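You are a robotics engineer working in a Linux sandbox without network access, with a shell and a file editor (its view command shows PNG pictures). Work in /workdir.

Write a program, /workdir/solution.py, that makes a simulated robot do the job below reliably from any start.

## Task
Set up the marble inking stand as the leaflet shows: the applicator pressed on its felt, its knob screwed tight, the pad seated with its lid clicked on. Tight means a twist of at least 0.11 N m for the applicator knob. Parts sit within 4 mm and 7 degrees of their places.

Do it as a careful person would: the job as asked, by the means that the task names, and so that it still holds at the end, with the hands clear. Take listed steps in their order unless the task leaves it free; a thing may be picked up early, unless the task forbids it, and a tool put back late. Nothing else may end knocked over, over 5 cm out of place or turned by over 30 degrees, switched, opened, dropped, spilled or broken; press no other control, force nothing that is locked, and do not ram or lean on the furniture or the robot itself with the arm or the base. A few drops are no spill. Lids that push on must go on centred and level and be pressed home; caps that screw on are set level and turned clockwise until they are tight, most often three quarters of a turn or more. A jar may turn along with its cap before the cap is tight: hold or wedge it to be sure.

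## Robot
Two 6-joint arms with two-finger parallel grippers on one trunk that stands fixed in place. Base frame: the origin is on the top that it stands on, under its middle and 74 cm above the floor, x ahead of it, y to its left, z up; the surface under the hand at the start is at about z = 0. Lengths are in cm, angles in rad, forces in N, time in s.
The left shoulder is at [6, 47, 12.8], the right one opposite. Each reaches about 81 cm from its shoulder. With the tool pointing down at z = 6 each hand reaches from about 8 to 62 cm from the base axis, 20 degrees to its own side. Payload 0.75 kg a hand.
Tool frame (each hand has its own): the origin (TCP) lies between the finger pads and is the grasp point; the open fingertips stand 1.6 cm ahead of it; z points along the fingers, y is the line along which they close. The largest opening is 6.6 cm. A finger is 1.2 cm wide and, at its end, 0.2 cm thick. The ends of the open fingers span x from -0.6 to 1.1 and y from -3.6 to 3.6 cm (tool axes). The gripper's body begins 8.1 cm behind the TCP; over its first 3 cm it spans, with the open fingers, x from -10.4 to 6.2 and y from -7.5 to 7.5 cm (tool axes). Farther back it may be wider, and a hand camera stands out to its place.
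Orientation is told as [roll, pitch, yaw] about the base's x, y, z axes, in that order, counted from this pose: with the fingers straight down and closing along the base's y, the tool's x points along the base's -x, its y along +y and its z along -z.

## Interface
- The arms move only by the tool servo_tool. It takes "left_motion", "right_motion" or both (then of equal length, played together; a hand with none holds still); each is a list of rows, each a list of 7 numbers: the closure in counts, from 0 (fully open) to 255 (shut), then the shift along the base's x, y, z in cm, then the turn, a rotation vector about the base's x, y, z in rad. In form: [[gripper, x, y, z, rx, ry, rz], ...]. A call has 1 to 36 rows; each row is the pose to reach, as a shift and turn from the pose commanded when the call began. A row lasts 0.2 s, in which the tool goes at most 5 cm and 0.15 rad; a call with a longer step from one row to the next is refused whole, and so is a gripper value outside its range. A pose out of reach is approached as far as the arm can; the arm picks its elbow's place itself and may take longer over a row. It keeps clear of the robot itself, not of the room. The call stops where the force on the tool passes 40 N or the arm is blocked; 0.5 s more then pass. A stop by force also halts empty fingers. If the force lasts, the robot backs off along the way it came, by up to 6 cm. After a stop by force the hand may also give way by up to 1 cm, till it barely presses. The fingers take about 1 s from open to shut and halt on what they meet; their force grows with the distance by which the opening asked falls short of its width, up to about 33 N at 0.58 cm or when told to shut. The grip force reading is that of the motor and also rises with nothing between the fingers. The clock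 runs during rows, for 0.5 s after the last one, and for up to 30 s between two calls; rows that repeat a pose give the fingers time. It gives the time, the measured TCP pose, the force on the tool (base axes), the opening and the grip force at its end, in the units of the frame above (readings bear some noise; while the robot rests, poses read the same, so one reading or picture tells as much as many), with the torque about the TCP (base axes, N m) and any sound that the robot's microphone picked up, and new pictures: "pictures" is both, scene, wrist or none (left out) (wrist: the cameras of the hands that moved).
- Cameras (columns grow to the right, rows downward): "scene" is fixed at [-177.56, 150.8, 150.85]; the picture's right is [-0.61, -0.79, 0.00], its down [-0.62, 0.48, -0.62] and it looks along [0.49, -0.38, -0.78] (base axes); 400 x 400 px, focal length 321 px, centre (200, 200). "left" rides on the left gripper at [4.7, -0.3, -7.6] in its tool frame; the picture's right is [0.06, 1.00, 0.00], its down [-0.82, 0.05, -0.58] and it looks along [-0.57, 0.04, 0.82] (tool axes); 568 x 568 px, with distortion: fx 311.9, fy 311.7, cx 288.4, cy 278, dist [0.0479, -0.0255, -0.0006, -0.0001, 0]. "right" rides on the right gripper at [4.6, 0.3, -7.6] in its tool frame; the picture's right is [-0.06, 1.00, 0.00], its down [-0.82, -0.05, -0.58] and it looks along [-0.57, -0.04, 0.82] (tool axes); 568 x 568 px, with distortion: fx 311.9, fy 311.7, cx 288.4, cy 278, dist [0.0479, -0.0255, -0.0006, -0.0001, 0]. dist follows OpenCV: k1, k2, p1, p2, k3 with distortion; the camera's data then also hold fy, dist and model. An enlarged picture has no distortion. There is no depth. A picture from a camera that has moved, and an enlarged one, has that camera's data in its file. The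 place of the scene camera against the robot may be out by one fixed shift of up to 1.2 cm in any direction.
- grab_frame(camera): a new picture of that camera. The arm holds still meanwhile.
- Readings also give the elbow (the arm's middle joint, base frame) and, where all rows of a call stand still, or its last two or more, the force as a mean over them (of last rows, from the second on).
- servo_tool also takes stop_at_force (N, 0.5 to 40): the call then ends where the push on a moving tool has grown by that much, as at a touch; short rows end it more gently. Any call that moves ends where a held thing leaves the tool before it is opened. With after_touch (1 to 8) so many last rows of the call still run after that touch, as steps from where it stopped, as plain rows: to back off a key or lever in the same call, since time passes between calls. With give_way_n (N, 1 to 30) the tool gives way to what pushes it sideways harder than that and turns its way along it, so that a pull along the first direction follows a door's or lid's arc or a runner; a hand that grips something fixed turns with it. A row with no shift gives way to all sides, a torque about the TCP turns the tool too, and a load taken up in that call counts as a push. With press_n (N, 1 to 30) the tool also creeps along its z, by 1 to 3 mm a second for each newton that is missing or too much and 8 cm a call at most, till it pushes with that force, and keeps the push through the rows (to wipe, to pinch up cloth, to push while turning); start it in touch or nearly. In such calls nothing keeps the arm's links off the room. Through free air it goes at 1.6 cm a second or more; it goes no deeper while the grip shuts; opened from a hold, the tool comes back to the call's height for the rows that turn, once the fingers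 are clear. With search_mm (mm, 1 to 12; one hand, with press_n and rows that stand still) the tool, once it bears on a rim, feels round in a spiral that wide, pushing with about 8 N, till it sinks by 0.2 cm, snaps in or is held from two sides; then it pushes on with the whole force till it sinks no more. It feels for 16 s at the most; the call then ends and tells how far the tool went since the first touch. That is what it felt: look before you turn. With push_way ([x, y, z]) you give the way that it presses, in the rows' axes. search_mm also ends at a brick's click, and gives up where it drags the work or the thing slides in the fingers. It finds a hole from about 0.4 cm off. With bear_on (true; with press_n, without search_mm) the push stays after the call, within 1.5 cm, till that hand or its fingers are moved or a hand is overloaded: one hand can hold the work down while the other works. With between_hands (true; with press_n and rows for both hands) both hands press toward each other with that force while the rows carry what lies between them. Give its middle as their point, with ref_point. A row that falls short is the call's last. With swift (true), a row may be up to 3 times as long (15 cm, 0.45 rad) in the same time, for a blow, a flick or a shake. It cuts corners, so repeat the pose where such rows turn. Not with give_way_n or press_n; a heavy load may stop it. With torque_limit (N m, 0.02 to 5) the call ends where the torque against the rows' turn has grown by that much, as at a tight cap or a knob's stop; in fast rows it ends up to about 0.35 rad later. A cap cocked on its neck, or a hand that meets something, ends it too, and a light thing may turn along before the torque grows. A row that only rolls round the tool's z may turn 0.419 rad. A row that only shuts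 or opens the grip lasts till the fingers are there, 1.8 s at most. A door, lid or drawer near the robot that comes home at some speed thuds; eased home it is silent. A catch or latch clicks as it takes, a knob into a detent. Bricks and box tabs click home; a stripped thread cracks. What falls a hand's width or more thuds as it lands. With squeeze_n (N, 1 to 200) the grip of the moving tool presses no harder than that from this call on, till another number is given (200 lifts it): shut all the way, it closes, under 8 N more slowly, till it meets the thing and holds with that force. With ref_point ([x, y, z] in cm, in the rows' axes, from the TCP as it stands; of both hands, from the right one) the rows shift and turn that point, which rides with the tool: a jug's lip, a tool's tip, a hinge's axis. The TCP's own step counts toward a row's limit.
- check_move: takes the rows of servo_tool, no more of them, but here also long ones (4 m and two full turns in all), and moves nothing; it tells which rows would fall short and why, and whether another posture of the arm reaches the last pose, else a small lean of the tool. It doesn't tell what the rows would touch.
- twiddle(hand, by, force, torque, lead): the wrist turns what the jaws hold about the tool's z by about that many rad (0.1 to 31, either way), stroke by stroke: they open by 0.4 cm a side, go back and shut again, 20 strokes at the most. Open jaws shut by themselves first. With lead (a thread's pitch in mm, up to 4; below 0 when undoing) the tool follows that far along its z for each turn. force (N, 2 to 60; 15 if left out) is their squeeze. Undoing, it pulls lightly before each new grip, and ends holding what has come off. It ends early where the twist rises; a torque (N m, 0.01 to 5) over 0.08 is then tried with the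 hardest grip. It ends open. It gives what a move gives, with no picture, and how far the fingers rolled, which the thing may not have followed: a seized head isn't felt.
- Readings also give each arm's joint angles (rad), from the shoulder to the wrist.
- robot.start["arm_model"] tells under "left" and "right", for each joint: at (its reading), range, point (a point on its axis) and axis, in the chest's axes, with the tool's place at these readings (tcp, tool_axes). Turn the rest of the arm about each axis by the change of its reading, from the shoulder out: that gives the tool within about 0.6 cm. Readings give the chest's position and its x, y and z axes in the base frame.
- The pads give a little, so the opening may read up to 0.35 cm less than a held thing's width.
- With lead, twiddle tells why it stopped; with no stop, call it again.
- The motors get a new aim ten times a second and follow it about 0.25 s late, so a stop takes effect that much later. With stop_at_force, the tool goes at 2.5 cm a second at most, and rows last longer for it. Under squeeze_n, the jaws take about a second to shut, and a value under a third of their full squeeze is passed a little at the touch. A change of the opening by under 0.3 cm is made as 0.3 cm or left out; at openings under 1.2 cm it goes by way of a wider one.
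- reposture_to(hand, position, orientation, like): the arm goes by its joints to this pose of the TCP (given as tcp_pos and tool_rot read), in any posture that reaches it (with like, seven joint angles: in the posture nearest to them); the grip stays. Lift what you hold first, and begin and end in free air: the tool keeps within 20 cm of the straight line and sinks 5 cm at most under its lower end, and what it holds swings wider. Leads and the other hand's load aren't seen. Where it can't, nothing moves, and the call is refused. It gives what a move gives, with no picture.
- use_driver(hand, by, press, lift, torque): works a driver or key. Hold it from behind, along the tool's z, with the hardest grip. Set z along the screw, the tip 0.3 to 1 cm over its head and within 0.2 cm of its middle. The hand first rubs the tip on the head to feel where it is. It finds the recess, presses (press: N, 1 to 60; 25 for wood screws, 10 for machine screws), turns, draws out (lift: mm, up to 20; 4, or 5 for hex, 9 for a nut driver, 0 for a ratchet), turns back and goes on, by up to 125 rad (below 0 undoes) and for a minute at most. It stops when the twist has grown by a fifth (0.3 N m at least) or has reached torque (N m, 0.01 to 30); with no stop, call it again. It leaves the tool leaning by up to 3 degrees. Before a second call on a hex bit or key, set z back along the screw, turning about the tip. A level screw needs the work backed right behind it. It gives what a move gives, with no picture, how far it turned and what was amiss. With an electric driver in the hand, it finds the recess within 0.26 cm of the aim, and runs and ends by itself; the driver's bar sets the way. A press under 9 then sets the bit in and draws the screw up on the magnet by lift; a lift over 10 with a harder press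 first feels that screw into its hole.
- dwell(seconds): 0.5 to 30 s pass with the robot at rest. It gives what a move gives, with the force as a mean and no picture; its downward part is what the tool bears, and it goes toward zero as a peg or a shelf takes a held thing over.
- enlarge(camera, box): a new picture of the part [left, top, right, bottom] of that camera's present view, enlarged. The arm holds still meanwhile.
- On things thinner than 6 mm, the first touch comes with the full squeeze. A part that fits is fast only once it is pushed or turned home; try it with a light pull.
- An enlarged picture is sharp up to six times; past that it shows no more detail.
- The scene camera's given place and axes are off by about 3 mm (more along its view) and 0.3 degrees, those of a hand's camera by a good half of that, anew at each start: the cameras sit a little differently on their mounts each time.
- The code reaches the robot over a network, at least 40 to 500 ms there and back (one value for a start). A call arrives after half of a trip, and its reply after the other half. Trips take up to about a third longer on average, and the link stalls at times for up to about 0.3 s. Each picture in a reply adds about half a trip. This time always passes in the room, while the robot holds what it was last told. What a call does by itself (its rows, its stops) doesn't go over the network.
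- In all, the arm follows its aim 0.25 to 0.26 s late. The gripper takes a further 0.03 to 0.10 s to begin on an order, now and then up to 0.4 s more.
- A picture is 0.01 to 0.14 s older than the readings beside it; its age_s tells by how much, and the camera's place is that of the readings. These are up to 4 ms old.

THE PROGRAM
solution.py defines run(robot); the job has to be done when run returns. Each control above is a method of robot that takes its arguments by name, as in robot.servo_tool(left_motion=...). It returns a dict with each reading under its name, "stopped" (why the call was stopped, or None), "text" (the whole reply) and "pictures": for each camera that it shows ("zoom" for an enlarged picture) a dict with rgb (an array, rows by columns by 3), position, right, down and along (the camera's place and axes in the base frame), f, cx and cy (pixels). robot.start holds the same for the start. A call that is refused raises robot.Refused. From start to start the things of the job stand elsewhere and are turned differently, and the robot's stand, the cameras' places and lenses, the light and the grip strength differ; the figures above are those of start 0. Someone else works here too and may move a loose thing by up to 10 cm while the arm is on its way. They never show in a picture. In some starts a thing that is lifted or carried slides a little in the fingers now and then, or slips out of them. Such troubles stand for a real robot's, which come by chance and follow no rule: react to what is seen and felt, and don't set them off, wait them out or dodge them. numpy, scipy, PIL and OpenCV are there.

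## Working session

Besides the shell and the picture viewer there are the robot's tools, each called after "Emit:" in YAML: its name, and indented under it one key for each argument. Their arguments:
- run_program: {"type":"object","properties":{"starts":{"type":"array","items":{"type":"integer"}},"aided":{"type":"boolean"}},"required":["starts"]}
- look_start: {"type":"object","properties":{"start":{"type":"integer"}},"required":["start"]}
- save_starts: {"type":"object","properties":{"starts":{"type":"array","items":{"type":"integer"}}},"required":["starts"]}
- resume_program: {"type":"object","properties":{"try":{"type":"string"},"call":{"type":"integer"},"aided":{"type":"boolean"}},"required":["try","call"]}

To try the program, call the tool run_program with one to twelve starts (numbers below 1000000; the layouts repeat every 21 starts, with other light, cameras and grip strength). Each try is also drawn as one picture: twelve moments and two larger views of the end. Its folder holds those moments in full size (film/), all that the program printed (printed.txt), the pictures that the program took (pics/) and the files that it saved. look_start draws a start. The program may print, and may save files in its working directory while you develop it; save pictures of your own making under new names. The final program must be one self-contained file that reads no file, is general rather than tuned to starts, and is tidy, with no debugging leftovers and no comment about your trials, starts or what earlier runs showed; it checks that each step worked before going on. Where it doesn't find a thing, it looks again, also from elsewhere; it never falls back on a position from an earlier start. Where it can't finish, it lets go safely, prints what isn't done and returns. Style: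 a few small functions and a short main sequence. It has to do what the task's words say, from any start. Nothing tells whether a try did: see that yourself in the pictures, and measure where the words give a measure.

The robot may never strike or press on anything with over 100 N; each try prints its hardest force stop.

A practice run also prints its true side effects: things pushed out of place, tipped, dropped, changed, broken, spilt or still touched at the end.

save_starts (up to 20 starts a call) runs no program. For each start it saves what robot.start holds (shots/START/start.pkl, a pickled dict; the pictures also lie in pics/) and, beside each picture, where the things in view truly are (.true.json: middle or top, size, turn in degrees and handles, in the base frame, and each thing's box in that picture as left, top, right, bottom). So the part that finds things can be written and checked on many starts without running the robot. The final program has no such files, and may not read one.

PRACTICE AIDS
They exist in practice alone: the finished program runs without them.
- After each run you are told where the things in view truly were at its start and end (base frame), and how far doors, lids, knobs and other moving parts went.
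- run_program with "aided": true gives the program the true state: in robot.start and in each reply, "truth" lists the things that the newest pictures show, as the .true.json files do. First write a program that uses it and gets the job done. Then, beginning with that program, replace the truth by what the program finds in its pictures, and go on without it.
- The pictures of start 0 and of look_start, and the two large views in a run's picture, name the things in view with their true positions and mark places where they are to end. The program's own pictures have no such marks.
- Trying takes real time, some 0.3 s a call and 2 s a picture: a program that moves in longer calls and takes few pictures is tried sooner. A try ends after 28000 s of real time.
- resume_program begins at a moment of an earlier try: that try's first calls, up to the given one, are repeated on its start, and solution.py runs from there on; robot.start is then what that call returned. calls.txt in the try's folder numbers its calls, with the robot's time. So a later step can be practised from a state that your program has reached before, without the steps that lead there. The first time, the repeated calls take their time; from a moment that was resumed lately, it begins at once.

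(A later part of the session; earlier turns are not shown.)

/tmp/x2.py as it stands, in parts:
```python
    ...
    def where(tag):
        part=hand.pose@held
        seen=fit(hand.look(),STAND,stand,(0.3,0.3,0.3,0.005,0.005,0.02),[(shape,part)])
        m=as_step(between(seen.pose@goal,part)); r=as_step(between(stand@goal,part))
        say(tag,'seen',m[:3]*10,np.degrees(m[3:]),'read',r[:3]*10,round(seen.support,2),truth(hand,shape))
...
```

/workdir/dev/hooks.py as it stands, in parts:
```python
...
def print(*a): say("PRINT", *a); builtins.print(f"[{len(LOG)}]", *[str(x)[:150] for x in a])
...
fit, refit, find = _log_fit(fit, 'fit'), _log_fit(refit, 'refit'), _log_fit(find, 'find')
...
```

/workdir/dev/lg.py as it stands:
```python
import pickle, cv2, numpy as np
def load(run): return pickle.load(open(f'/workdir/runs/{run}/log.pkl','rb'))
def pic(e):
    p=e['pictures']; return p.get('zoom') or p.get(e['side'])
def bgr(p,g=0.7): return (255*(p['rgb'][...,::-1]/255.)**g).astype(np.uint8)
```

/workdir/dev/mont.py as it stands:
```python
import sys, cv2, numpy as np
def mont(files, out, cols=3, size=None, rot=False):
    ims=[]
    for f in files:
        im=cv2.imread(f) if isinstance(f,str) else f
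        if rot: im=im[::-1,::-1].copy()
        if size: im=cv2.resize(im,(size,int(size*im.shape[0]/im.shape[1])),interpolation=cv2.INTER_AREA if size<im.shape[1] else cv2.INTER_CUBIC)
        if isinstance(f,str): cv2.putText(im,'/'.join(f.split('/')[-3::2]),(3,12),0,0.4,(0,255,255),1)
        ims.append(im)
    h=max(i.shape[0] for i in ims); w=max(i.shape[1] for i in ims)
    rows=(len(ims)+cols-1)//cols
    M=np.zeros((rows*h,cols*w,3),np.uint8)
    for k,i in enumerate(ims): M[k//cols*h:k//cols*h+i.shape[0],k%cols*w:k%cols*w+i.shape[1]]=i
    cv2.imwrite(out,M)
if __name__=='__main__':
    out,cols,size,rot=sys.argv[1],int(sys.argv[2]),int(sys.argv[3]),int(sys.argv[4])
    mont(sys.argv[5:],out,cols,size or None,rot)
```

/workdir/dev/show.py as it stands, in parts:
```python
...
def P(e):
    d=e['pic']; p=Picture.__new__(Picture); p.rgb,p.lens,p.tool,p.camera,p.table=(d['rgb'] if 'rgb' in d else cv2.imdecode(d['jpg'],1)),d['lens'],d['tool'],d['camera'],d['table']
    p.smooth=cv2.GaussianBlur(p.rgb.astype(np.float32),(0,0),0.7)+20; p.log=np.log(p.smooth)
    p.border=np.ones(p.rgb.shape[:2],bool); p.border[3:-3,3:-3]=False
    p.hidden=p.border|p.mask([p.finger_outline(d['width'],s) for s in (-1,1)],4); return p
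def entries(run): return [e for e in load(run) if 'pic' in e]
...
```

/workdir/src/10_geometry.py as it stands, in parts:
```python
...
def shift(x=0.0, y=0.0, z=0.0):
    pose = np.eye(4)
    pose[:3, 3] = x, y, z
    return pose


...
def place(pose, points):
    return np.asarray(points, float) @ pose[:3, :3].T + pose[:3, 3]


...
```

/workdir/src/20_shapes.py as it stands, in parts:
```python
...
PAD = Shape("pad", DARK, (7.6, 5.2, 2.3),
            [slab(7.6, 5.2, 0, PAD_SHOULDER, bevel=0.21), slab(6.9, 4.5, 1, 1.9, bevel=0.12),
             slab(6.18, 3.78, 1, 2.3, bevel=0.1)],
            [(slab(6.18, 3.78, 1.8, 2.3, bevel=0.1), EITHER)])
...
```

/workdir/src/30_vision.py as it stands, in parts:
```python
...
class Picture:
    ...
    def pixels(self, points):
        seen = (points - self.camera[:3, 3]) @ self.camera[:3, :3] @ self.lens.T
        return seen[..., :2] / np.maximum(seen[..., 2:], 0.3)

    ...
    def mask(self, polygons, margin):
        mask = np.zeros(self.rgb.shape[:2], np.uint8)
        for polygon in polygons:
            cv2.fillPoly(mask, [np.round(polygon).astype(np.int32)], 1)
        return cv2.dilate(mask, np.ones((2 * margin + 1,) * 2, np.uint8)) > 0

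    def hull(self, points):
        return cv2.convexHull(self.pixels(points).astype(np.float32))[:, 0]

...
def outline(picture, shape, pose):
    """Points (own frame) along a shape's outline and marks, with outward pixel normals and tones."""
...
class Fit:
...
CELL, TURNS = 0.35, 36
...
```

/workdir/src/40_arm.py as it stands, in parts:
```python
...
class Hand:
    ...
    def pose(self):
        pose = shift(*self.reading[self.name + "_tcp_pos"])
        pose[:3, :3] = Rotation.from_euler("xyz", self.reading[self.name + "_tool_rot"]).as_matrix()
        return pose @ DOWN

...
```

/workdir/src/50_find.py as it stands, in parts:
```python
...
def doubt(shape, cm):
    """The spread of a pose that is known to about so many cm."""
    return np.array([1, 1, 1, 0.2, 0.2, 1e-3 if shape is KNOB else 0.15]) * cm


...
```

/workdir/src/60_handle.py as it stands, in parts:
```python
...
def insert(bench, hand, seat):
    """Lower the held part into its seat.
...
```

```bash
cd /workdir; python3 dev/show.py 077_start447 226 230 233 235 335 353 size=420 cols=3 | tail -3; cat src/30_vision.py
```

```text
# ---------------------------------------------------------------- seeing

def camera_pose(shot):
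    pose = shift(*shot["position"])
    pose[:3, :3] = Rotation.from_matrix(np.array([shot["right"], shot["down"], shot["along"]]).T).as_matrix()
    return pose


class Picture:
    """An undistorted hand picture, the poses of its tool and camera, and the pixels that the fingers hide."""

    def __init__(self, shot, tool, camera, width, table):
        self.lens = np.array([[shot["f"], 0, shot["cx"]], [0, shot.get("fy", shot["f"]), shot["cy"]], [0, 0, 1]])
        size = shot["rgb"].shape[1::-1]
        maps = cv2.initUndistortRectifyMap(self.lens, np.array(shot.get("dist", [0.0] * 5)), None, self.lens,
                                           size, cv2.CV_32FC1)
        self.rgb = cv2.remap(shot["rgb"], *maps, cv2.INTER_CUBIC, borderMode=cv2.BORDER_REPLICATE)
        self.smooth = cv2.GaussianBlur(self.rgb.astype(np.float32), (0, 0), 0.7) + 20
        self.log = np.log(self.smooth)
        self.tool, self.camera = tool, camera
        self.border = (np.minimum(*maps) < 2) | (maps[0] > size[0] - 3) | (maps[1] > size[1] - 3)
        self.hidden = self.border | self.mask([self.finger_outline(width, side) for side in (-1, 1)], 4)
        warm = self.log[~self.hidden & (self.log[..., 0] - self.log[..., 2] > 0.3)]
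        self.table = np.median(warm, axis=0) if table is None else table

    def pixels(self, points):
        seen = (points - self.camera[:3, 3]) @ self.camera[:3, :3] @ self.lens.T
        return seen[..., :2] / np.maximum(seen[..., 2:], 0.3)

    def finger_outline(self, width, side):
        near, far, outer, inner = self.pixels(place(self.tool, finger(width, side)))
        return np.array([outer, near, far, far + 9 * (inner - far), outer + [side * 900, 900], outer + [side * 900, -20]])

    def mask(self, polygons, margin):
        mask = np.zeros(self.rgb.shape[:2], np.uint8)
        for polygon in polygons:
            cv2.fillPoly(mask, [np.round(polygon).astype(np.int32)], 1)
        return cv2.dilate(mask, np.ones((2 * margin + 1,) * 2, np.uint8)) > 0

    def hull(self, points):
        return cv2.convexHull(self.pixels(points).astype(np.float32))[:, 0]

    def inside(self, points):
        """Log colours, less the table's, of the pixels in view within the outline of some points."""
        return self.log[self.mask([self.hull(points)], 0) & ~self.hidden] - self.table

    def covered(self, things, margin=4):
        clouds = [place(pose, piece) for shape, pose in things for piece in shape.pieces + shape.veils]
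        return self.mask([self.hull(cloud) for cloud in clouds], margin)


def lookup(image, pixels, outside=0):
    pixels = pixels.astype(np.float32)
    flat = pixels.reshape(len(pixels), -1, 2)
    values = cv2.remap(image, flat[..., 0], flat[..., 1], cv2.INTER_LINEAR, borderValue=(outside,) * 3)
    return values.reshape(pixels.shape[:-1] + image.shape[2:])


def outline(picture, shape, pose):
    """Points (own frame) along a shape's outline and marks, with outward pixel normals and tones."""
    hulls = [picture.hull(place(pose, piece)) for piece in shape.pieces + shape.veils]
    found = []
    for index, (cloud, tone) in enumerate([(piece, shape.tone) for piece in shape.pieces] + shape.marks):
        pixels = picture.pixels(place(pose, cloud))
        ring = cv2.convexHull(pixels.astype(np.float32), returnPoints=False)[:, 0]
        sides = pixels[np.roll(ring, -1)] - pixels[ring]
        lengths = np.linalg.norm(sides, axis=1)
        ends = np.cumsum(lengths)
        along = np.arange(1, ends[-1], max(2.5, ends[-1] / 110))
        k = np.searchsorted(ends, along)
        back = ((ends[k] - along) / lengths[k])[:, None]
        points = cloud[ring[k]] * back + cloud[np.roll(ring, -1)[k]] * (1 - back)
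        normals = sides[k][:, ::-1] * [1, -1] / lengths[k, None]
        keep = np.ones(len(points), bool)
        for other, hull in enumerate(hulls):
            if other != index < len(hulls) or shape.pieces[other][:, 2].max() > cloud[:, 2].max():
                probes = picture.pixels(place(pose, points)) + normals
                keep &= [cv2.pointPolygonTest(hull, tuple(p), False) < 0 for p in probes]
        found.append((points[keep], normals[keep], np.tile(tone, (keep.sum(), 1))))
    return [np.vstack(column) for column in zip(*found)]


def edge_profiles(picture, pixels, normals, tones, hidden, reach):
    """How sharply the tone falls outward, at each half pixel within reach of the expected edge."""
    steps = np.arange(-reach - 1, reach + 1.1, 0.5)
    lines = pixels[:, None] + steps[:, None] * normals[:, None]
    beside = normals[:, None, ::-1] * [1, -1]
    level = sum(lookup(picture.smooth, lines + k * beside, outside=20) for k in (-2, -1, 0, 1, 2))
    fall = ((level[:, :-4] - level[:, 4:]) / maximum_filter1d(level, 17, axis=1)[:, 2:-2] @ tones[:, :, None])[..., 0]
    fall = np.maximum(fall, -fall * (tones == EITHER).all(axis=1, keepdims=True))
    blind = lookup(hidden, lines, outside=1) > 0
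    return fall * ~(blind[:, :-4] | blind[:, 4:]), ~blind[:, 2:-2]


def search(profiles, slopes, centre, spread):
    """The pose step, drawn about centre, that puts the outline on the strongest edges."""
    random = np.random.default_rng(0)
    rows, middle = np.arange(len(profiles)), profiles.shape[1] // 2
    profiles = profiles / (profiles.max(axis=1, keepdims=True) + 0.08)
    mean, scatter = np.zeros(6), np.diag(spread ** 2)
    for blur in middle / 14 * 0.68 ** np.arange(7):
        soft = cv2.dilate(profiles, np.ones((1, 2 * round(blur) + 1), np.uint8))
        soft = np.pad(cv2.GaussianBlur(soft, (0, 0), blur + 0.5, sigmaY=0.01), ((0, 0), (1, 1)))
        steps = random.multivariate_normal(mean, scatter, 1500)
        columns = np.clip(np.round(2 * steps @ slopes.T).astype(int) + middle + 1, 0, 2 * middle + 2)
        score = soft[rows, columns].mean(axis=1) - 0.004 * (((steps - centre) / spread) ** 2).sum(axis=1)
        best = steps[np.argsort(score)[-40:]]
        mean, scatter = best.mean(axis=0), 1.5 * np.cov(best.T)
    return best[-1]


def nearest_edges(profiles):
    """Distance to each profile's main peak, favouring near ones, and that peak's height."""
    steps = (np.arange(profiles.shape[1]) - profiles.shape[1] // 2) / 2
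    k = 1 + np.argmax((profiles * np.exp(-0.5 * (steps / (0.8 * steps[-1])) ** 2))[:, 1:-1], axis=1)
    low, top, high = (profiles[np.arange(len(k)), k + d] for d in (-1, 0, 1))
    return steps[k] + np.clip(0.25 * (low - high) / np.minimum(low - 2 * top + high, -1e-6), -1, 1), top


@dataclass
class Fit:
    pose: np.ndarray
    support: float = 0.0
    shown: float = 0.0


def fit(picture, shape, guess, spread, behind=()):
    """Fit a shape's pose to the picture's edges; spread is the guess's uncertainty in the shape's own axes."""
    spread = np.array(spread, float)
    hidden = (picture.hidden | picture.covered(behind)).astype(np.float32)
    pose = guess
    for wide, reach in ((1, 40), (0.4, 14), (0, 4), (0, 3), (0, 3), (0, 3)):
        points, normals, tones = outline(picture, shape, pose)
        pixels = picture.pixels(place(pose, points))
        slopes = np.stack([((picture.pixels(place(pose @ offset(1e-4 * axis), points)) - pixels) * normals).sum(axis=1)
                           for axis in np.eye(6)], axis=1) / 1e-4
        pull = as_step(between(pose, guess))
        if wide:
            reach = int(np.clip(3 * wide * np.linalg.norm(slopes * spread, axis=1).mean(), 5, reach))
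        profiles, clear = edge_profiles(picture, pixels, normals, tones, hidden, reach)
        shown = clear[:, 2 * reach - 3:2 * reach + 4].all(axis=1)
        if shown.sum() < 15:
            return Fit(guess)
        if wide:
            pose = pose @ offset(search(profiles[shown], slopes[shown], pull, spread))
            continue
        misses, heights = nearest_edges(profiles)
        step = np.zeros(6)
        for _ in range(5):
            weights = shown * np.minimum(heights / 0.1, 1) ** 2 / (1 + ((misses - slopes @ step) / 0.7) ** 2) ** 2
            step = np.linalg.solve(slopes.T * weights @ slopes + np.diag(spread ** -2),
                                   slopes.T @ (weights * misses) + pull / spread ** 2)
        pose = pose @ offset(step)
    return Fit(pose, ((np.abs(misses) < 1.2) & (heights > 0.05))[shown].mean(), shown.mean())


CELL, TURNS = 0.35, 36


def plan_edges(shape):
    """Points on the rectangles that a shape shows from above: x, y, outward direction (in steps) and tone."""
    rectangles = [(shape.size[0] + 0.2, shape.size[1] + 0.2, 0, shape.tone)]
    rectangles += [(*np.ptp(cloud, axis=0)[:2], cloud[:, 0].mean(), tone) for cloud, tone in shape.marks
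                   if tone not in (STEEL, EITHER)]
    for length, width, x, tone in rectangles:
        for quarter, (out, across) in enumerate([(length, width), (width, length)] * 2):
            for along in np.linspace(-0.4, 0.4, max(3, round(across / 1.1))):
                point = complex(out / 2, along * across) * 1j ** quarter + x
                yield point, quarter * TURNS // 4, tone


def spot(picture, shape, grid, allowed):
    """Score and flat pose of the best match of a shape's rectangles on a level grid of points."""
    pixels = picture.pixels(grid)
    view = lookup(cv2.GaussianBlur(picture.log, (0, 0), 0.6), pixels) - picture.table
    blind = cv2.dilate(lookup(picture.hidden.astype(np.float32), pixels, 1), np.ones((5, 5), np.uint8)) > 0
    edges, margin = list(plan_edges(shape)), 32
    directions = np.exp(2j * np.pi * np.arange(TURNS) / TURNS)
    falls = {}
    for tone in {tone for _, _, tone in edges}:
        level = view @ np.float32(tone)
        dx, dy = np.gradient(cv2.GaussianBlur(np.maximum(level, 0) if tone == shape.tone else level, (0, 0), 1))
        steep = np.hypot(dx, dy) + 1e-6
        for k, way in enumerate(directions):
            fall = np.maximum(-(dx * way.real + dy * way.imag) / steep, 0) ** 3 * steep / (steep + 0.025) * ~blind
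            fall = cv2.dilate(fall.astype(np.float32), np.ones((3, 3), np.uint8))
            falls[tone, k] = np.pad(np.where(blind, 0.3, fall), margin)
    scores = np.zeros((TURNS, *blind.shape), np.float32)
    for (k, way), (point, outward, tone) in product(enumerate(directions), edges):
        i, j = margin + round((point * way).real / CELL), margin + round((point * way).imag / CELL)
        scores[k] += falls[tone, (k + outward) % TURNS][i:i + blind.shape[0], j:j + blind.shape[1]] / len(edges)
    scores = gaussian_filter(scores, (0.7, 1, 1), mode="wrap") * allowed
    k, i, j = np.unravel_index(scores.argmax(), scores.shape)
    return float(scores[k, i, j]), shift(*grid[i, j]) @ turn(z=2 * math.pi * k / TURNS)


def level_grid(middle, reach):
    xs, ys = (np.arange(m - r, m + r, CELL) for m, r in zip(middle, reach))
    return np.stack(np.meshgrid(xs, ys, [middle[2]], indexing="ij"), axis=-1)[:, :, 0]


def fills(picture, shape, pose):
    """Whether the inside of a part's fitted outline has the tone that it should."""
    core, tone = shape.marks[0] if shape is LID else (np.vstack(shape.pieces), shape.tone)
    colours = picture.inside(place(pose, (core + core.mean(axis=0)) / 2))
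    return colours.size and np.median(colours @ tone) > (-0.3 if shape is LID else 0.05)


def right_end_up(picture, pose):
    """Whether a standing knob shows the dark dot of its hole just if the pose has it on its head."""
    on_its_head = pose[2, 2] < 0
    colours = picture.inside(place(pose, turned((0.75, 0 if on_its_head else KNOB_TOP))))
    return colours.size and on_its_head == (np.ptp(np.percentile(colours[:, 0], [5, 50])) > 0.55)


def find(picture, shape, near, reach, avoid=()):
    """Fits of a shape within reach of a point, away from the points to avoid; steep poses are tried last."""
    loose = (0.5, 0.5, 1.0, 0.2, 0.2, 0.1)
    spread = (0.5, 0.5, 1.0, 0.07, 0.07, 0.1) if shape in (STAND, FELT) else loose
    starts = [np.eye(4), HALF_TURN] if shape in (STAND, LID) else [np.eye(4)]
    if shape is KNOB:
        spread = (1.0, 0.5, 0.5, 0.15, 0.15, 1e-3)
        starts = [ON_ITS_SIDE, HALF_TURN @ ON_ITS_SIDE, np.eye(4), ON_ITS_HEAD]
    flats = []
    for height in (0.3, 1.8, 3.3):
        grid = level_grid((*near[:2], height), (reach + shape.size[0] / 2 + 1,) * 2)
        allowed = np.linalg.norm(grid[..., :2] - near[:2], axis=-1) < reach
        for point in avoid:
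            allowed &= np.linalg.norm(grid[..., :2] - point[:2], axis=-1) > 3.5
        score, flat = spot(picture, shape, grid, allowed)
        top = shape.size[2] * (1 if shape in (STAND, LID) else 0.5)
        flats += [flat @ shift(z=-top) @ start for start in starts if score > 0.4]
    fits = [fit(picture, shape, flat, spread) for flat in flats]
    if shape not in (STAND, KNOB) and best_fit(fits).support < 0.8:
        fits += [fit(picture, shape, flat @ turn(*tilt), loose) for flat in flats
                 for tilt in ((0.6, 0), (-0.6, 0), (0, 0.35), (0, -0.35))]
    for seen in fits:
        if shape is KNOB and lean(seen.pose) < 0.6:
            seen.support -= 0.1    # the head of a lying knob looks much like a standing knob
    return fits


def best_fit(fits):
    return max(fits, key=lambda seen: seen.support * seen.shown, default=Fit(np.eye(4)))


def refit(picture, shape, guess, spread, behind=()):
    """Fit about a guess; if that is poor, also about guesses moved across the view."""
    fits = [fit(picture, shape, guess, spread, behind)]
    if fits[0].support < 0.75:
        steps = [picture.camera[:3, :2] @ step for step in product((-1.5, 0, 1.5), repeat=2) if any(step)]
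        fits += [fit(picture, shape, shift(*step) @ guess, np.maximum(spread, (0.5, 0.5, 0.5, 0, 0, 0)), behind)
                 for step in steps]
    return best_fit(fits)
```

View /tmp/m.png

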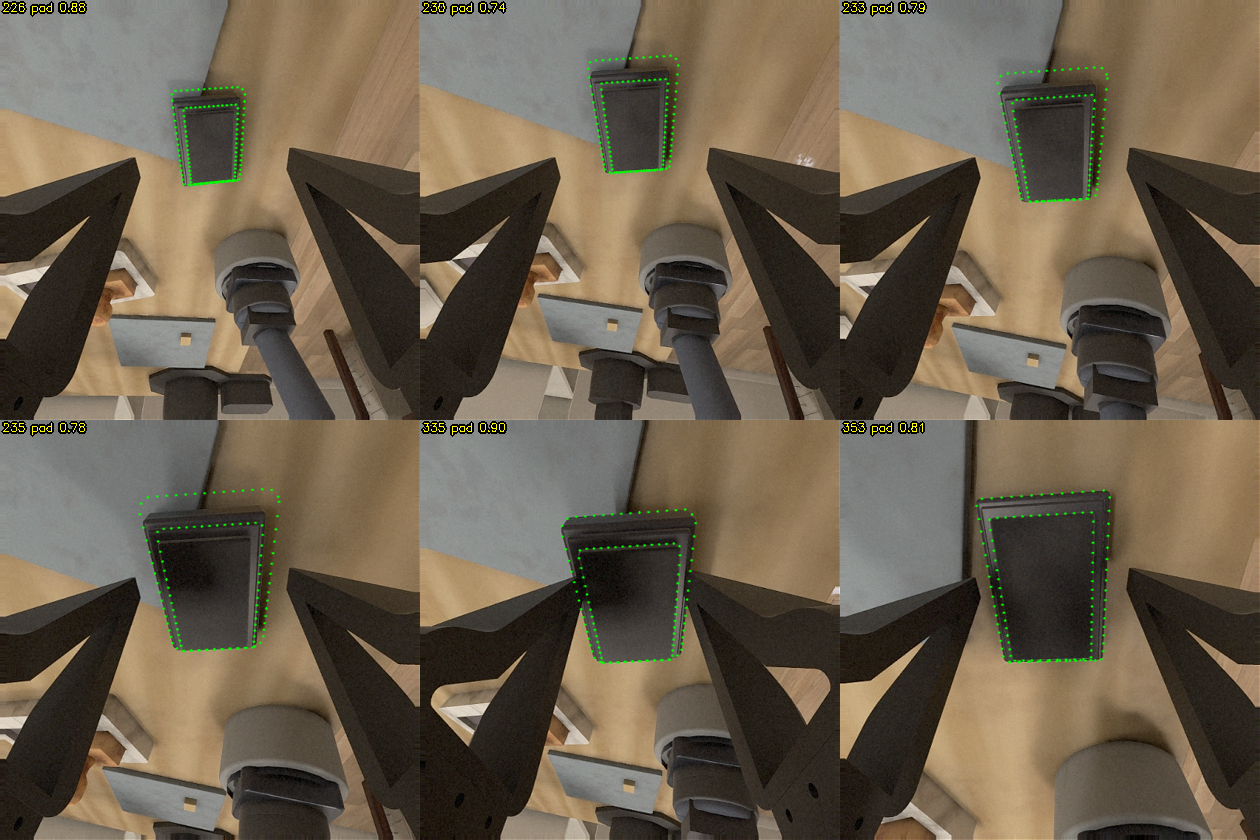

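```bash
cd /workdir; cat dev/trk.py | head -30; head -20 dev/show.py; ls runs | grep -E "^0(4[2-9]|5|65|77)" | wc -l; du -sh runs
```

```text
"""trk.py VARIANT...: replay the stand fits of logged line-ups (runs 042+) and compare with the truth"""
import sys; sys.path.insert(0,'/workdir/dev')
from show import *
import dv
def data():
    try: return pickle.load(open('/tmp/trk.pkl','rb'))
    except FileNotFoundError: pass
    D=[]
    for run in sorted(os.listdir('/workdir/runs')):
        if run[:3]<'042' or not os.path.exists(f'/workdir/runs/{run}/events.pkl'): continue
        ev={e['n']:e for e in pickle.load(open(f'/workdir/runs/{run}/events.pkl','rb')) if e['kind'] in('line_up','insert') and e['truth'] is not None}
        seen={}
        for e in entries(run):
            if e['n'] in ev and e.get('load'):
                seen[e['load']]=seen.get(e['load'],0)+1
                if seen[e['load']] in (1,2,3): D.append((run,{k:e[k] for k in ('pic','n','fits','held','load')},ev[e['n']]))
    pickle.dump(D,open('/tmp/trk.pkl','wb')); return D
for v in sys.argv[1:]:
    if v!='now': exec(open(f'/tmp/{v}.py').read(),dv.__dict__)
    R={}; t0=time.time(); bad=[]
    for run,e,ev in data():
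        p=P(e); f=[f for f in e['fits'] if f[0]=='stand'][0]; sh=SH[e['load']]
        s=dv.refit(p,dv.STAND,f[1],f[2],[(SH[n],T) for n,T in f[7]])
        est=as_step(between(s.pose@HANDLING[sh].seat,p.tool@e['held']))[:3]*10; sg=np.sign(between(s.pose,p.tool)[0,0])
        err=(est-ev['truth'][:3])*[sg,sg,1]; R.setdefault(sh.name,[]).append([*err,s.support])
        if s.support<0.72 or abs(err[:2]).max()>2.2: bad.append(f"{run[9:]}:{e['n']}{sh.name[0]}{s.support:.2f}")
    print(v,round(time.time()-t0),'s',' '.join(bad))
    for k,a in R.items(): a=np.array(a); print('  ',k,len(a),'mean',a.mean(0),'sd',a.std(0)[:3],'min su',a[:,3].min().round(2),flush=True)
"""show.py RUN [n ...]: montage of logged pictures with the last fit of each shape drawn in"""
import sys; sys.path.insert(0,'/workdir/dev')
from dv import *
SH={s.name:s for s in NAMES.values()}
def P(e):
    d=e['pic']; p=Picture.__new__(Picture); p.rgb,p.lens,p.tool,p.camera,p.table=(d['rgb'] if 'rgb' in d else cv2.imdecode(d['jpg'],1)),d['lens'],d['tool'],d['camera'],d['table']
    p.smooth=cv2.GaussianBlur(p.rgb.astype(np.float32),(0,0),0.7)+20; p.log=np.log(p.smooth)
    p.border=np.ones(p.rgb.shape[:2],bool); p.border[3:-3,3:-3]=False
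    p.hidden=p.border|p.mask([p.finger_outline(d['width'],s) for s in (-1,1)],4); return p
def entries(run): return [e for e in load(run) if 'pic' in e]
def best(e):
    B={}
    for name,g,sp,pose,su,sh,by,*_ in e['fits']:
        if name not in B or su*sh>B[name][1]*B[name][2]: B[name]=(pose,su,sh)
    return B
if __name__=='__main__':
    E=entries(sys.argv[1]); a=sys.argv[2:]
    opt=dict(x.split('=') for x in a if '=' in x); ns=[x for x in a if '=' not in x]
    if not ns: print([(e['n'],''.join(k[0:2] for k in best(e))) for e in E]); sys.exit()
    want=[n for x in ns for n in (range(int(x.split('-')[0]),int(x.split('-')[1])+1) if '-' in x else [int(x)])]
120
9.8G	runs
```

```bash
cd /workdir; cat > dev/padray.py <<'E'
"""padray.py: pad fits of logged runs against rivals nearer/farther along the ray"""
import sys; sys.path.insert(0,'/workdir/dev')
from show import *
import dv
def data():
    try: return pickle.load(open('/tmp/padray.pkl','rb'))
    except FileNotFoundError: pass
    D=[]
    for run in sorted(os.listdir('/workdir/runs')):
        if run[:3] not in ('042','043','044','048','052','077') or not os.path.exists(f'/workdir/runs/{run}/log.pkl'): continue
        k=0
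        for e in entries(run):
            f=[f for f in e['fits'] if f[0]=='pad' and f[6] in('seize','locate')]
            if f and (k<4 or run=='077_start447'): D.append((run,{x:e[x] for x in('pic','n')},max(f,key=lambda f:f[4]*f[5]))); k+=1
    pickle.dump(D,open('/tmp/padray.pkl','wb')); return D
if __name__=='__main__':
    D=data(); print(len(D)); S=[]
    for run,e,f in D:
        p=P(e); pose=f[3]; ray=pose[:3,3]-p.camera[:3,3]; out=[]
        if f[4]<0.5: continue
        for k in (0,-0.11,0.11):
            s=dv.fit(p,dv.PAD,shift(*k*ray)@pose,doubt(PAD,0.25))
            out.append(((s.pose[:3,3]-pose[:3,3])@ray/(ray@ray),s.support,s.shown))
        o=np.array(out); S.append(o)
        b=(o[:,1]*o[:,2]).argmax()
        if abs(o[b,0])>0.03: print(run[4:],e['n'],f[6],round(f[4],2),o[:,:2].round(2).tolist())
    S=np.array(S); pickle.dump(S,open('/tmp/S.pkl','wb'))
    for k in (1,2):
        far=abs(S[:,k,0])>0.04; print(k,far.sum(),'margin pct',np.percentile((S[:,0,1]-S[:,k,1])[far],[0,5,10,25,50]).round(2))
    print('support pct',np.percentile(S[:,0,1],[0,5,25,50,75]).round(2))
E
time python3 dev/padray.py
```

```text
206
start123 275 locate 0.87 [[0.0, 0.86], [-0.08, 0.66], [0.06, 0.89]]
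start216 257 seize 0.69 [[0.0, 0.69], [-0.07, 0.56], [0.09, 0.8]]
start218 231 seize 0.69 [[-0.0, 0.65], [-0.1, 0.65], [0.12, 0.59]]
start426 279 seize 0.75 [[0.0, 0.75], [-0.07, 0.57], [0.09, 0.8]]
start447 230 seize 0.74 [[0.0, 0.73], [-0.1, 0.58], [0.1, 0.75]]
start447 235 seize 0.78 [[0.0, 0.78], [-0.08, 0.52], [0.09, 0.86]]
start447 267 seize 0.76 [[0.0, 0.76], [-0.08, 0.56], [0.09, 0.81]]
start447 299 seize 0.76 [[0.0, 0.78], [-0.08, 0.53], [0.09, 0.8]]
start447 322 locate 0.84 [[-0.0, 0.8], [-0.1, 0.7], [0.1, 0.8]]
start447 326 seize 0.77 [[-0.0, 0.77], [-0.1, 0.56], [0.11, 0.81]]
start447 331 seize 0.76 [[0.0, 0.76], [-0.08, 0.56], [0.09, 0.77]]
1 203 margin pct [-0.    0.08  0.1   0.14  0.19]
2 194 margin pct [-0.11 -0.    0.04  0.15  0.22]
support pct [0.65 0.75 0.8  0.85 0.9 ]
real	0m44.140s
user	1m23.232s
sys	0m2.268s
```

```bash
cd /workdir; cat > /tmp/a.py <<'E'
import sys; sys.path.insert(0,'/workdir/dev')
from padray import *
import inspect
src=open('/workdir/src/30_vision.py').read(); i=src.index('def fit('); j=src.index('CELL, TURNS')
exec(src[i:j].replace("    return Fit(pose, ((np","    global LAST; LAST=(misses,heights,shown,tones)\n    return Fit(pose, ((np"),dv.__dict__)
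R=[]
for run,e,f in data():
    p=P(e); pose=f[3]; ray=pose[:3,3]-p.camera[:3,3]; out=[]
    if f[4]<0.5: continue
    for k in (0,-0.11,0.11):
        s=dv.fit(p,dv.PAD,shift(*k*ray)@pose,doubt(PAD,0.25)); out.append(((s.pose[:3,3]-pose[:3,3])@ray/(ray@ray),s.support,s.shown,dv.LAST))
    R.append((run,e['n'],f[6],out))
pickle.dump(R,open('/tmp/R.pkl','wb'))
E
python3 /tmp/a.py; cat > /tmp/b.py <<'E'
import pickle,numpy as np
np.set_printoptions(precision=2,suppress=True,linewidth=200)
R=pickle.load(open('/tmp/R.pkl','rb'))
for cap in (0.1,0.2,0.35):
    sc=lambda m,h,s,t:((abs(m)<1.2)*np.clip(h/cap,0,1))[s].mean()
    S=np.array([[(o[0],sc(*o[3])*o[2]) for o in r[3]] for r in R])
    print('cap',cap,[f"{r[0][9:]}:{r[1]}:{s[b,0]:.2f}:{s[b,1]-s[0,1]:.2f}" for r,s in zip(R,S) for b in [s[:,1].argmax()] if abs(s[b,0])>0.03])
    for k in (1,2):
        far=abs(S[:,k,0])>0.04; m=(S[:,0,1]-S[:,k,1])[far]; print('  ',k,np.percentile(m[m>0],[0,2,5,10,25,50]))
print([ (r[1]) for r in R if '447' in r[0]])
E
python3 /tmp/b.py
```

```text
cap 0.1 ['123:275:0.06:0.03', '216:257:0.09:0.09', '218:231:-0.10:0.03', '426:279:0.09:0.03', '447:230:0.10:0.01', '447:235:0.09:0.07', '447:267:0.09:0.04', '447:299:0.09:0.01', '447:322:0.10:0.01', '447:326:0.11:0.04']
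   1 [0.03 0.03 0.07 0.09 0.12 0.17]
   2 [0.   0.02 0.04 0.06 0.15 0.19]
cap 0.2 ['123:275:0.06:0.03', '113:275:-0.10:0.00', '216:257:0.09:0.09', '218:231:-0.10:0.02', '426:279:0.09:0.04', '447:230:0.10:0.03', '447:235:0.09:0.10', '447:267:0.09:0.02', '447:299:0.09:0.02', '447:326:0.11:0.05']
   1 [0.01 0.06 0.08 0.08 0.12 0.16]
   2 [0.   0.01 0.04 0.07 0.16 0.21]
cap 0.35 ['123:275:0.06:0.02', '113:275:-0.10:0.01', '116:259:-0.10:0.00', '216:257:0.09:0.09', '218:231:-0.10:0.00', '426:277:0.09:0.02', '426:279:0.09:0.06', '444:282:-0.13:0.01', '447:230:0.10:0.05', '447:235:0.09:0.11', '447:267:0.09:0.04', '447:299:0.09:0.06', '447:326:0.11:0.04', '447:331:0.09:0.01']
   1 [0.01 0.02 0.04 0.05 0.08 0.11]
   2 [0.01 0.01 0.02 0.05 0.12 0.16]
[226, 230, 233, 235, 258, 262, 265, 267, 290, 294, 297, 299, 322, 326, 329, 331, 344, 348, 351, 353, 355, 357]
```

```bash
cd /workdir; cat > /tmp/b.py <<'E'
import pickle,numpy as np
np.set_printoptions(precision=2,suppress=True,linewidth=200)
R=pickle.load(open('/tmp/R.pkl','rb'))
def sc(m,h,s,t,cap,w):
    outer=t[:,0]<0; v=(abs(m)<1.2)*np.clip(h/cap,0,1)
    return (v*s*np.where(outer,1,w)).sum()/np.where(outer,1,w).sum()
for cap,w in ((0.2,0),(0.35,0),(0.6,0),(0.35,0.3),(0.6,0.3)):
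    S=np.array([[(o[0],sc(*o[3],cap,w)) for o in r[3]] for r in R])
    print('cap',cap,w,' '.join(f"{r[0][9:]}:{r[1]}:{s[b,0]*100:.0f}:{(s[b,1]-s[0,1])*100:.0f}" for r,s in zip(R,S) for b in [s[:,1].argmax()] if abs(s[b,0])>0.03))
    for k in (1,2):
        far=abs(S[:,k,0])>0.04; m=(S[:,0,1]-S[:,k,1])[far]; print('  ',k,np.percentile(m[m>0],[0,2,5,10,25,50]))
print([(r[1],round(r[3][2][0],2)) for r in R if '447' in r[0]])
E
python3 /tmp/b.py
```

```text
cap 0.2 0 109:219:12:15 109:222:11:1 109:224:11:2 110:274:12:9 112:264:12:5 112:273:9:2 122:233:12:5 122:242:10:11 123:263:11:2 123:275:6:8 124:247:3:2 108:273:13:9 108:275:9:12 111:219:10:4 111:223:9:12 111:228:11:3 113:275:11:6 113:279:13:9 114:271:9:11 116:255:10:11 116:259:4:15 117:279:10:11 119:233:9:0 119:243:10:0 119:245:13:19 212:267:11:8 212:269:9:1 214:220:10:16 216:255:9:7 216:257:9:22 218:236:9:4 219:242:10:7 411:318:10:6 411:327:11:1 413:331:10:11 413:340:8:2 417:306:9:6 422:315:10:5 423:304:13:6 423:306:11:1 426:270:9:1 426:277:9:10 426:279:9:17 443:291:9:2 443:296:10:4 444:282:13:10 444:289:10:7 444:291:9:18 445:220:13:10 445:227:12:12 446:409:13:4 447:230:10:5 447:233:9:7 447:235:9:22 447:258:9:9 447:265:9:3 447:267:9:11 447:297:9:4 447:299:9:9 447:326:11:7 447:329:9:3 447:331:9:7 448:319:14:1 448:323:10:0 448:328:11:0 450:260:9:3 450:262:9:14 452:249:10:3
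   1 [0.01 0.11 0.16 0.2  0.24 0.36]
   2 [0.   0.   0.01 0.02 0.07 0.15]
cap 0.35 0 109:219:12:10 109:222:11:2 110:274:12:3 122:233:12:7 122:242:10:7 123:263:11:2 123:275:6:9 124:247:3:0 108:273:13:3 108:275:9:13 111:219:10:3 111:223:9:8 111:226:10:1 111:228:11:4 113:275:11:3 113:279:13:5 116:255:10:5 116:259:4:16 117:279:10:4 119:245:13:9 212:267:11:5 214:220:10:11 216:255:9:6 216:257:9:16 218:227:12:2 219:242:10:2 221:237:12:2 413:331:10:6 417:306:9:5 422:315:10:0 423:304:13:2 426:270:9:0 426:277:9:7 426:279:9:13 443:291:9:3 443:296:10:1 444:282:13:6 444:289:10:4 444:291:9:10 445:220:13:6 445:227:12:7 447:230:10:6 447:233:9:6 447:235:9:18 447:258:9:6 447:265:9:4 447:267:9:8 447:297:9:4 447:299:9:10 447:326:11:6 447:329:9:4 447:331:9:6 450:262:9:2
   1 [0.   0.08 0.11 0.14 0.2  0.29]
   2 [0.   0.   0.01 0.02 0.07 0.14]
cap 0.6 0 109:219:12:6 109:222:11:1 110:274:12:2 122:233:12:4 122:242:10:4 123:263:11:3 123:275:6:6 124:247:3:0 108:273:13:1 108:275:9:8 111:219:10:2 111:223:9:5 111:226:10:1 111:228:11:2 113:275:11:2 113:279:13:3 116:255:10:3 116:259:4:9 117:279:10:2 119:245:13:5 212:267:11:3 214:220:10:7 216:255:9:3 216:257:9:10 218:227:12:1 219:242:10:1 221:237:12:1 413:331:10:4 417:306:9:3 422:315:10:0 423:304:13:1 426:270:9:0 426:277:9:5 426:279:9:8 443:291:9:2 443:296:10:1 444:282:13:4 444:289:10:2 444:291:9:6 445:220:13:4 445:227:12:4 447:230:10:3 447:233:9:4 447:235:9:12 447:258:9:3 447:265:9:3 447:267:9:5 447:297:9:3 447:299:9:7 447:326:11:4 447:329:9:3 447:331:9:4
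   1 [0.   0.05 0.06 0.08 0.12 0.17]
   2 [0.   0.   0.01 0.01 0.04 0.08]
cap 0.35 0.3 109:219:12:1 122:242:10:2 123:275:6:6 108:275:9:1 111:223:9:3 113:275:-10:0 116:259:4:9 214:220:10:2 216:255:9:3 216:257:9:13 426:277:9:5 426:279:9:10 444:282:13:3 447:230:10:5 447:233:9:3 447:235:9:15 447:258:9:2 447:265:9:1 447:267:9:6 447:297:9:2 447:299:9:8 447:326:11:5 447:329:9:0 447:331:9:4
   1 [0.01 0.06 0.08 0.11 0.15 0.21]
   2 [0.01 0.01 0.02 0.03 0.07 0.14]
cap 0.6 0.3 109:219:12:1 122:242:10:1 123:275:6:4 108:275:9:1 111:223:9:2 113:275:-10:0 116:259:4:5 214:220:10:1 216:255:9:2 216:257:9:8 426:277:9:3 426:279:9:6 444:282:13:2 447:230:10:3 447:233:9:2 447:235:9:10 447:258:9:1 447:265:9:1 447:267:9:4 447:297:9:1 447:299:9:5 447:326:11:3 447:329:9:1 447:331:9:3
   1 [0.01 0.04 0.05 0.06 0.09 0.12]
   2 [0.   0.01 0.01 0.02 0.04 0.08]
[(226, np.float64(0.1)), (230, np.float64(0.1)), (233, np.float64(0.09)), (235, np.float64(0.09)), (258, np.float64(0.09)), (262, np.float64(0.11)), (265, np.float64(0.09)), (267, np.float64(0.09)), (290, np.float64(0.1)), (294, np.float64(0.11)), (297, np.float64(0.09)), (299, np.float64(0.09)), (322, np.float64(0.1)), (326, np.float64(0.11)), (329, np.float64(0.09)), (331, np.float64(0.09)), (344, np.float64(0.1)), (348, np.float64(0.13)), (351, np.float64(0.11)), (353, np.float64(0.09)), (355, np.float64(0.11)), (357, np.float64(0.1))]
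```

```bash
cd /workdir; cat > /tmp/a.py <<'E'
import sys; sys.path.insert(0,'/workdir/dev')
from padray import *
def contrast(p,shape,pose,w,tone=(-0.3,-0.7,0)):
    m=p.mask([p.hull(place(pose,piece)) for piece in shape.pieces],0).astype(np.uint8); k=np.ones((2*w+1,)*2,np.uint8)
    inner=(m>0)&(cv2.erode(m,k)==0)&~p.hidden; outer=(m==0)&(cv2.dilate(m,k)>0)&~p.hidden
    return (p.log[inner].mean(0)-p.log[outer].mean(0))
R=[]
for run,e,f in data():
    p=P(e); pose=f[3]; ray=pose[:3,3]-p.camera[:3,3]; out=[]
    if f[4]<0.5: continue
    for k in (0,-0.11,0.11):
        s=dv.fit(p,dv.PAD,shift(*k*ray)@pose,doubt(PAD,0.25)); out.append(((s.pose[:3,3]-pose[:3,3])@ray/(ray@ray),s.support,[contrast(p,PAD,s.pose,w) for w in (3,5,8)],s.pose))
    R.append((run,e['n'],f[6],out))
pickle.dump(R,open('/tmp/R2.pkl','wb'))
E
python3 /tmp/a.py; cat > /tmp/b.py <<'E'
import pickle,numpy as np
np.set_printoptions(precision=2,suppress=True,linewidth=200)
R=pickle.load(open('/tmp/R2.pkl','rb'))
for w in (0,1,2):
  for tone in ((-0.3,-0.7,0),(-1.5,0,0.5)):
    S=np.array([[(o[0],o[2][w]@tone) for o in r[3]] for r in R])
    print('w',w,tone,' '.join(f"{r[0][9:]}:{r[1]}:{s[b,0]*100:.0f}:{(s[b,1]-s[0,1])*100:.0f}" for r,s in zip(R,S) for b in [s[:,1].argmax()] if abs(s[b,0])>0.03))
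    for k in (1,2):
        far=abs(S[:,k,0])>0.04; m=(S[:,0,1]-S[:,k,1])[far]; print('  ',k,np.percentile(m[m>0],[0,2,5,10,25,50]),end='')
    print()
E
python3 /tmp/b.py | cut -c1-700
```

```text
w 0 (-0.3, -0.7, 0) 109:219:12:2 109:222:11:5 122:242:10:4 123:263:11:7 123:275:6:12 108:275:9:3 111:226:10:1 111:228:11:4 113:275:11:4 113:282:4:1 116:259:4:6 119:233:9:0 119:245:13:3 214:220:10:4 214:224:11:4 216:257:9:4 217:267:14:6 217:271:9:0 218:234:12:4 218:236:9:1 221:237:12:3 413:331:10:3 423:304:13:1 426:279:9:2 445:220:13:5 445:227:12:11 447:235:9:2 447:267:9:1 448:319:14:4
   1 [0.02 0.04 0.06 0.09 0.12 0.16]   2 [0.   0.01 0.01 0.02 0.05 0.11]
w 0 (-1.5, 0, 0.5) 109:215:12:1 109:219:12:2 109:222:11:5 123:263:11:9 123:275:6:10 108:275:9:1 113:275:11:5 113:282:4:2 116:259:4:6 214:220:10:5 214:224:11:4 216:255:9:3 216:257:9:10 217:267:14:4 217:271:9:2 218:234:12:5 218:236:9:2 221:237:12:4 423:304:13:0 426:277:9:4 426:279:9:9 445:220:13:6 445:224:10:1 445:227:12:10 447:230:10:1 447:233:9:2 447:235:9:7 447:267:9:7 447:297:9:0 447:299:9:4 447:331:9:4 448:319:14:1 452:240:12:1
   1 [0.   0.03 0.05 0.09 0.13 0.17]   2 [0.   0.01 0.01 0.03 0.07 0.11]
w 1 (-0.3, -0.7, 0) 109:215:12:2 109:219:12:1 109:222:11:6 112:271:13:2 122:242:10:2 123:275:6:5 124:240:11:6 108:275:9:1 111:226:10:4 111:228:11:7 113:275:-10:4 113:279:13:0 116:259:4:0 119:245:13:5 214:220:10:4 214:224:11:4 217:267:14:12 217:271:9:3 218:234:12:3 221:237:12:7 413:331:10:3 416:283:13:4 445:220:13:12 445:227:12:6 448:319:14:9 448:323:10:1 452:240:12:4
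   1 [0.01 0.03 0.05 0.08 0.13 0.17]   2 [0.   0.01 0.02 0.04 0.07 0.13]
w 1 (-1.5, 0, 0.5) 109:215:12:3 109:219:12:1 109:222:11:6 112:271:13:2 123:263:11:2 123:275:6:3 111:228:11:1 113:275:-10:7 113:282:4:1 116:259:4:1 214:220:10:5 214:224:11:4 216:255:9:0 216:257:9:8 217:267:14:9 217:271:9:5 217:274:10:1 218:234:12:5 218:236:9:1 221:237:12:8 426:277:9:1 426:279:9:7 445:220:13:13 445:224:10:1 445:227:12:7 447:235:9:5 447:267:9:3 447:299:9:1 447:331:9:0 448:319:14:6 448:323:10:2 448:326:13:3 452:240:12:6
   1 [0.02 0.03 0.06 0.08 0.14 0.19]   2 [0.   0.01 0.03 0.05 0.08 0.15]
w 2 (-0.3, -0.7, 0) 109:215:12:1 109:222:11:5 112:271:13:2 123:275:6:3 124:240:11:7 108:275:9:3 111:226:-9:7 111:228:11:7 113:275:-10:9 119:245:13:3 214:220:-11:4 214:224:-11:2 217:267:14:11 217:271:9:3 218:234:12:1 221:237:12:5 413:331:10:4 416:283:13:5 444:291:9:0 445:220:13:12 445:227:12:6 448:319:14:7 448:323:10:3 448:326:13:0 452:240:12:2
   1 [0.   0.02 0.04 0.06 0.12 0.17]   2 [0.   0.01 0.02 0.04 0.08 0.14]
w 2 (-1.5, 0, 0.5) 109:215:12:3 109:219:-9:1 109:222:11:5 112:271:13:2 123:275:6:1 108:275:9:2 111:226:-9:1 111:228:11:1 113:275:-10:11 214:220:-11:7 214:224:-11:5 214:227:-10:1 216:257:9:6 217:267:14:9 217:271:9:6 218:234:12:4 218:236:9:0 221:237:12:7 426:277:9:0 426:279:9:5 445:220:13:14 445:227:12:6 447:235:9:4 447:267:9:1 448:319:14:4 448:323:10:4 448:326:13:4 452:240:12:4
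   1 [0.   0.02 0.05 0.08 0.15 0.2 ]   2 [0.   0.01 0.01 0.04 0.09 0.15]
```

```bash
cd /workdir; cat > /tmp/c.py <<'E'
import sys; sys.path.insert(0,'/workdir/dev')
from padray import *
R={(r[0][9:],r[1]):r for r in pickle.load(open('/tmp/R2.pkl','rb'))}; T=[]
for run,e,f in data():
    key=(run[9:],e['n'])
    if key in [('447',233),('447',235),('445',227),('426',279),('216',257),('217',271)]:
        p=P(e); o=R[key][3]; h=p.hull(place(o[0][3],PAD.points)); c=(h.max(0)+h.min(0))/2; s=np.ptp(h,axis=0).max()/2+20; z=210/s
        M=np.float32([[z,0,210-z*c[0]],[0,z,210-z*c[1]]]); im=cv2.warpAffine((255*(p.rgb/255)**0.65).astype(np.uint8),M,(420,420),flags=cv2.INTER_CUBIC)
        for k,col in ((0,(0,255,0)),(2,(255,0,0))):
            pts=outline(p,PAD,o[k][3])[0]
            for q in p.pixels(place(o[k][3],pts))[::2]: cv2.circle(im,tuple(np.round(M@[*q,1]).astype(int)),1,col,-1)
        cv2.putText(im,str(key),(5,15),0,0.5,(255,255,255)); T.append(im)
cv2.imwrite('/tmp/m.png',np.vstack([np.hstack(T[:3]),np.hstack(T[3:6])])[...,::-1])
E
python3 /tmp/c.py
```

```text
(no output)
```

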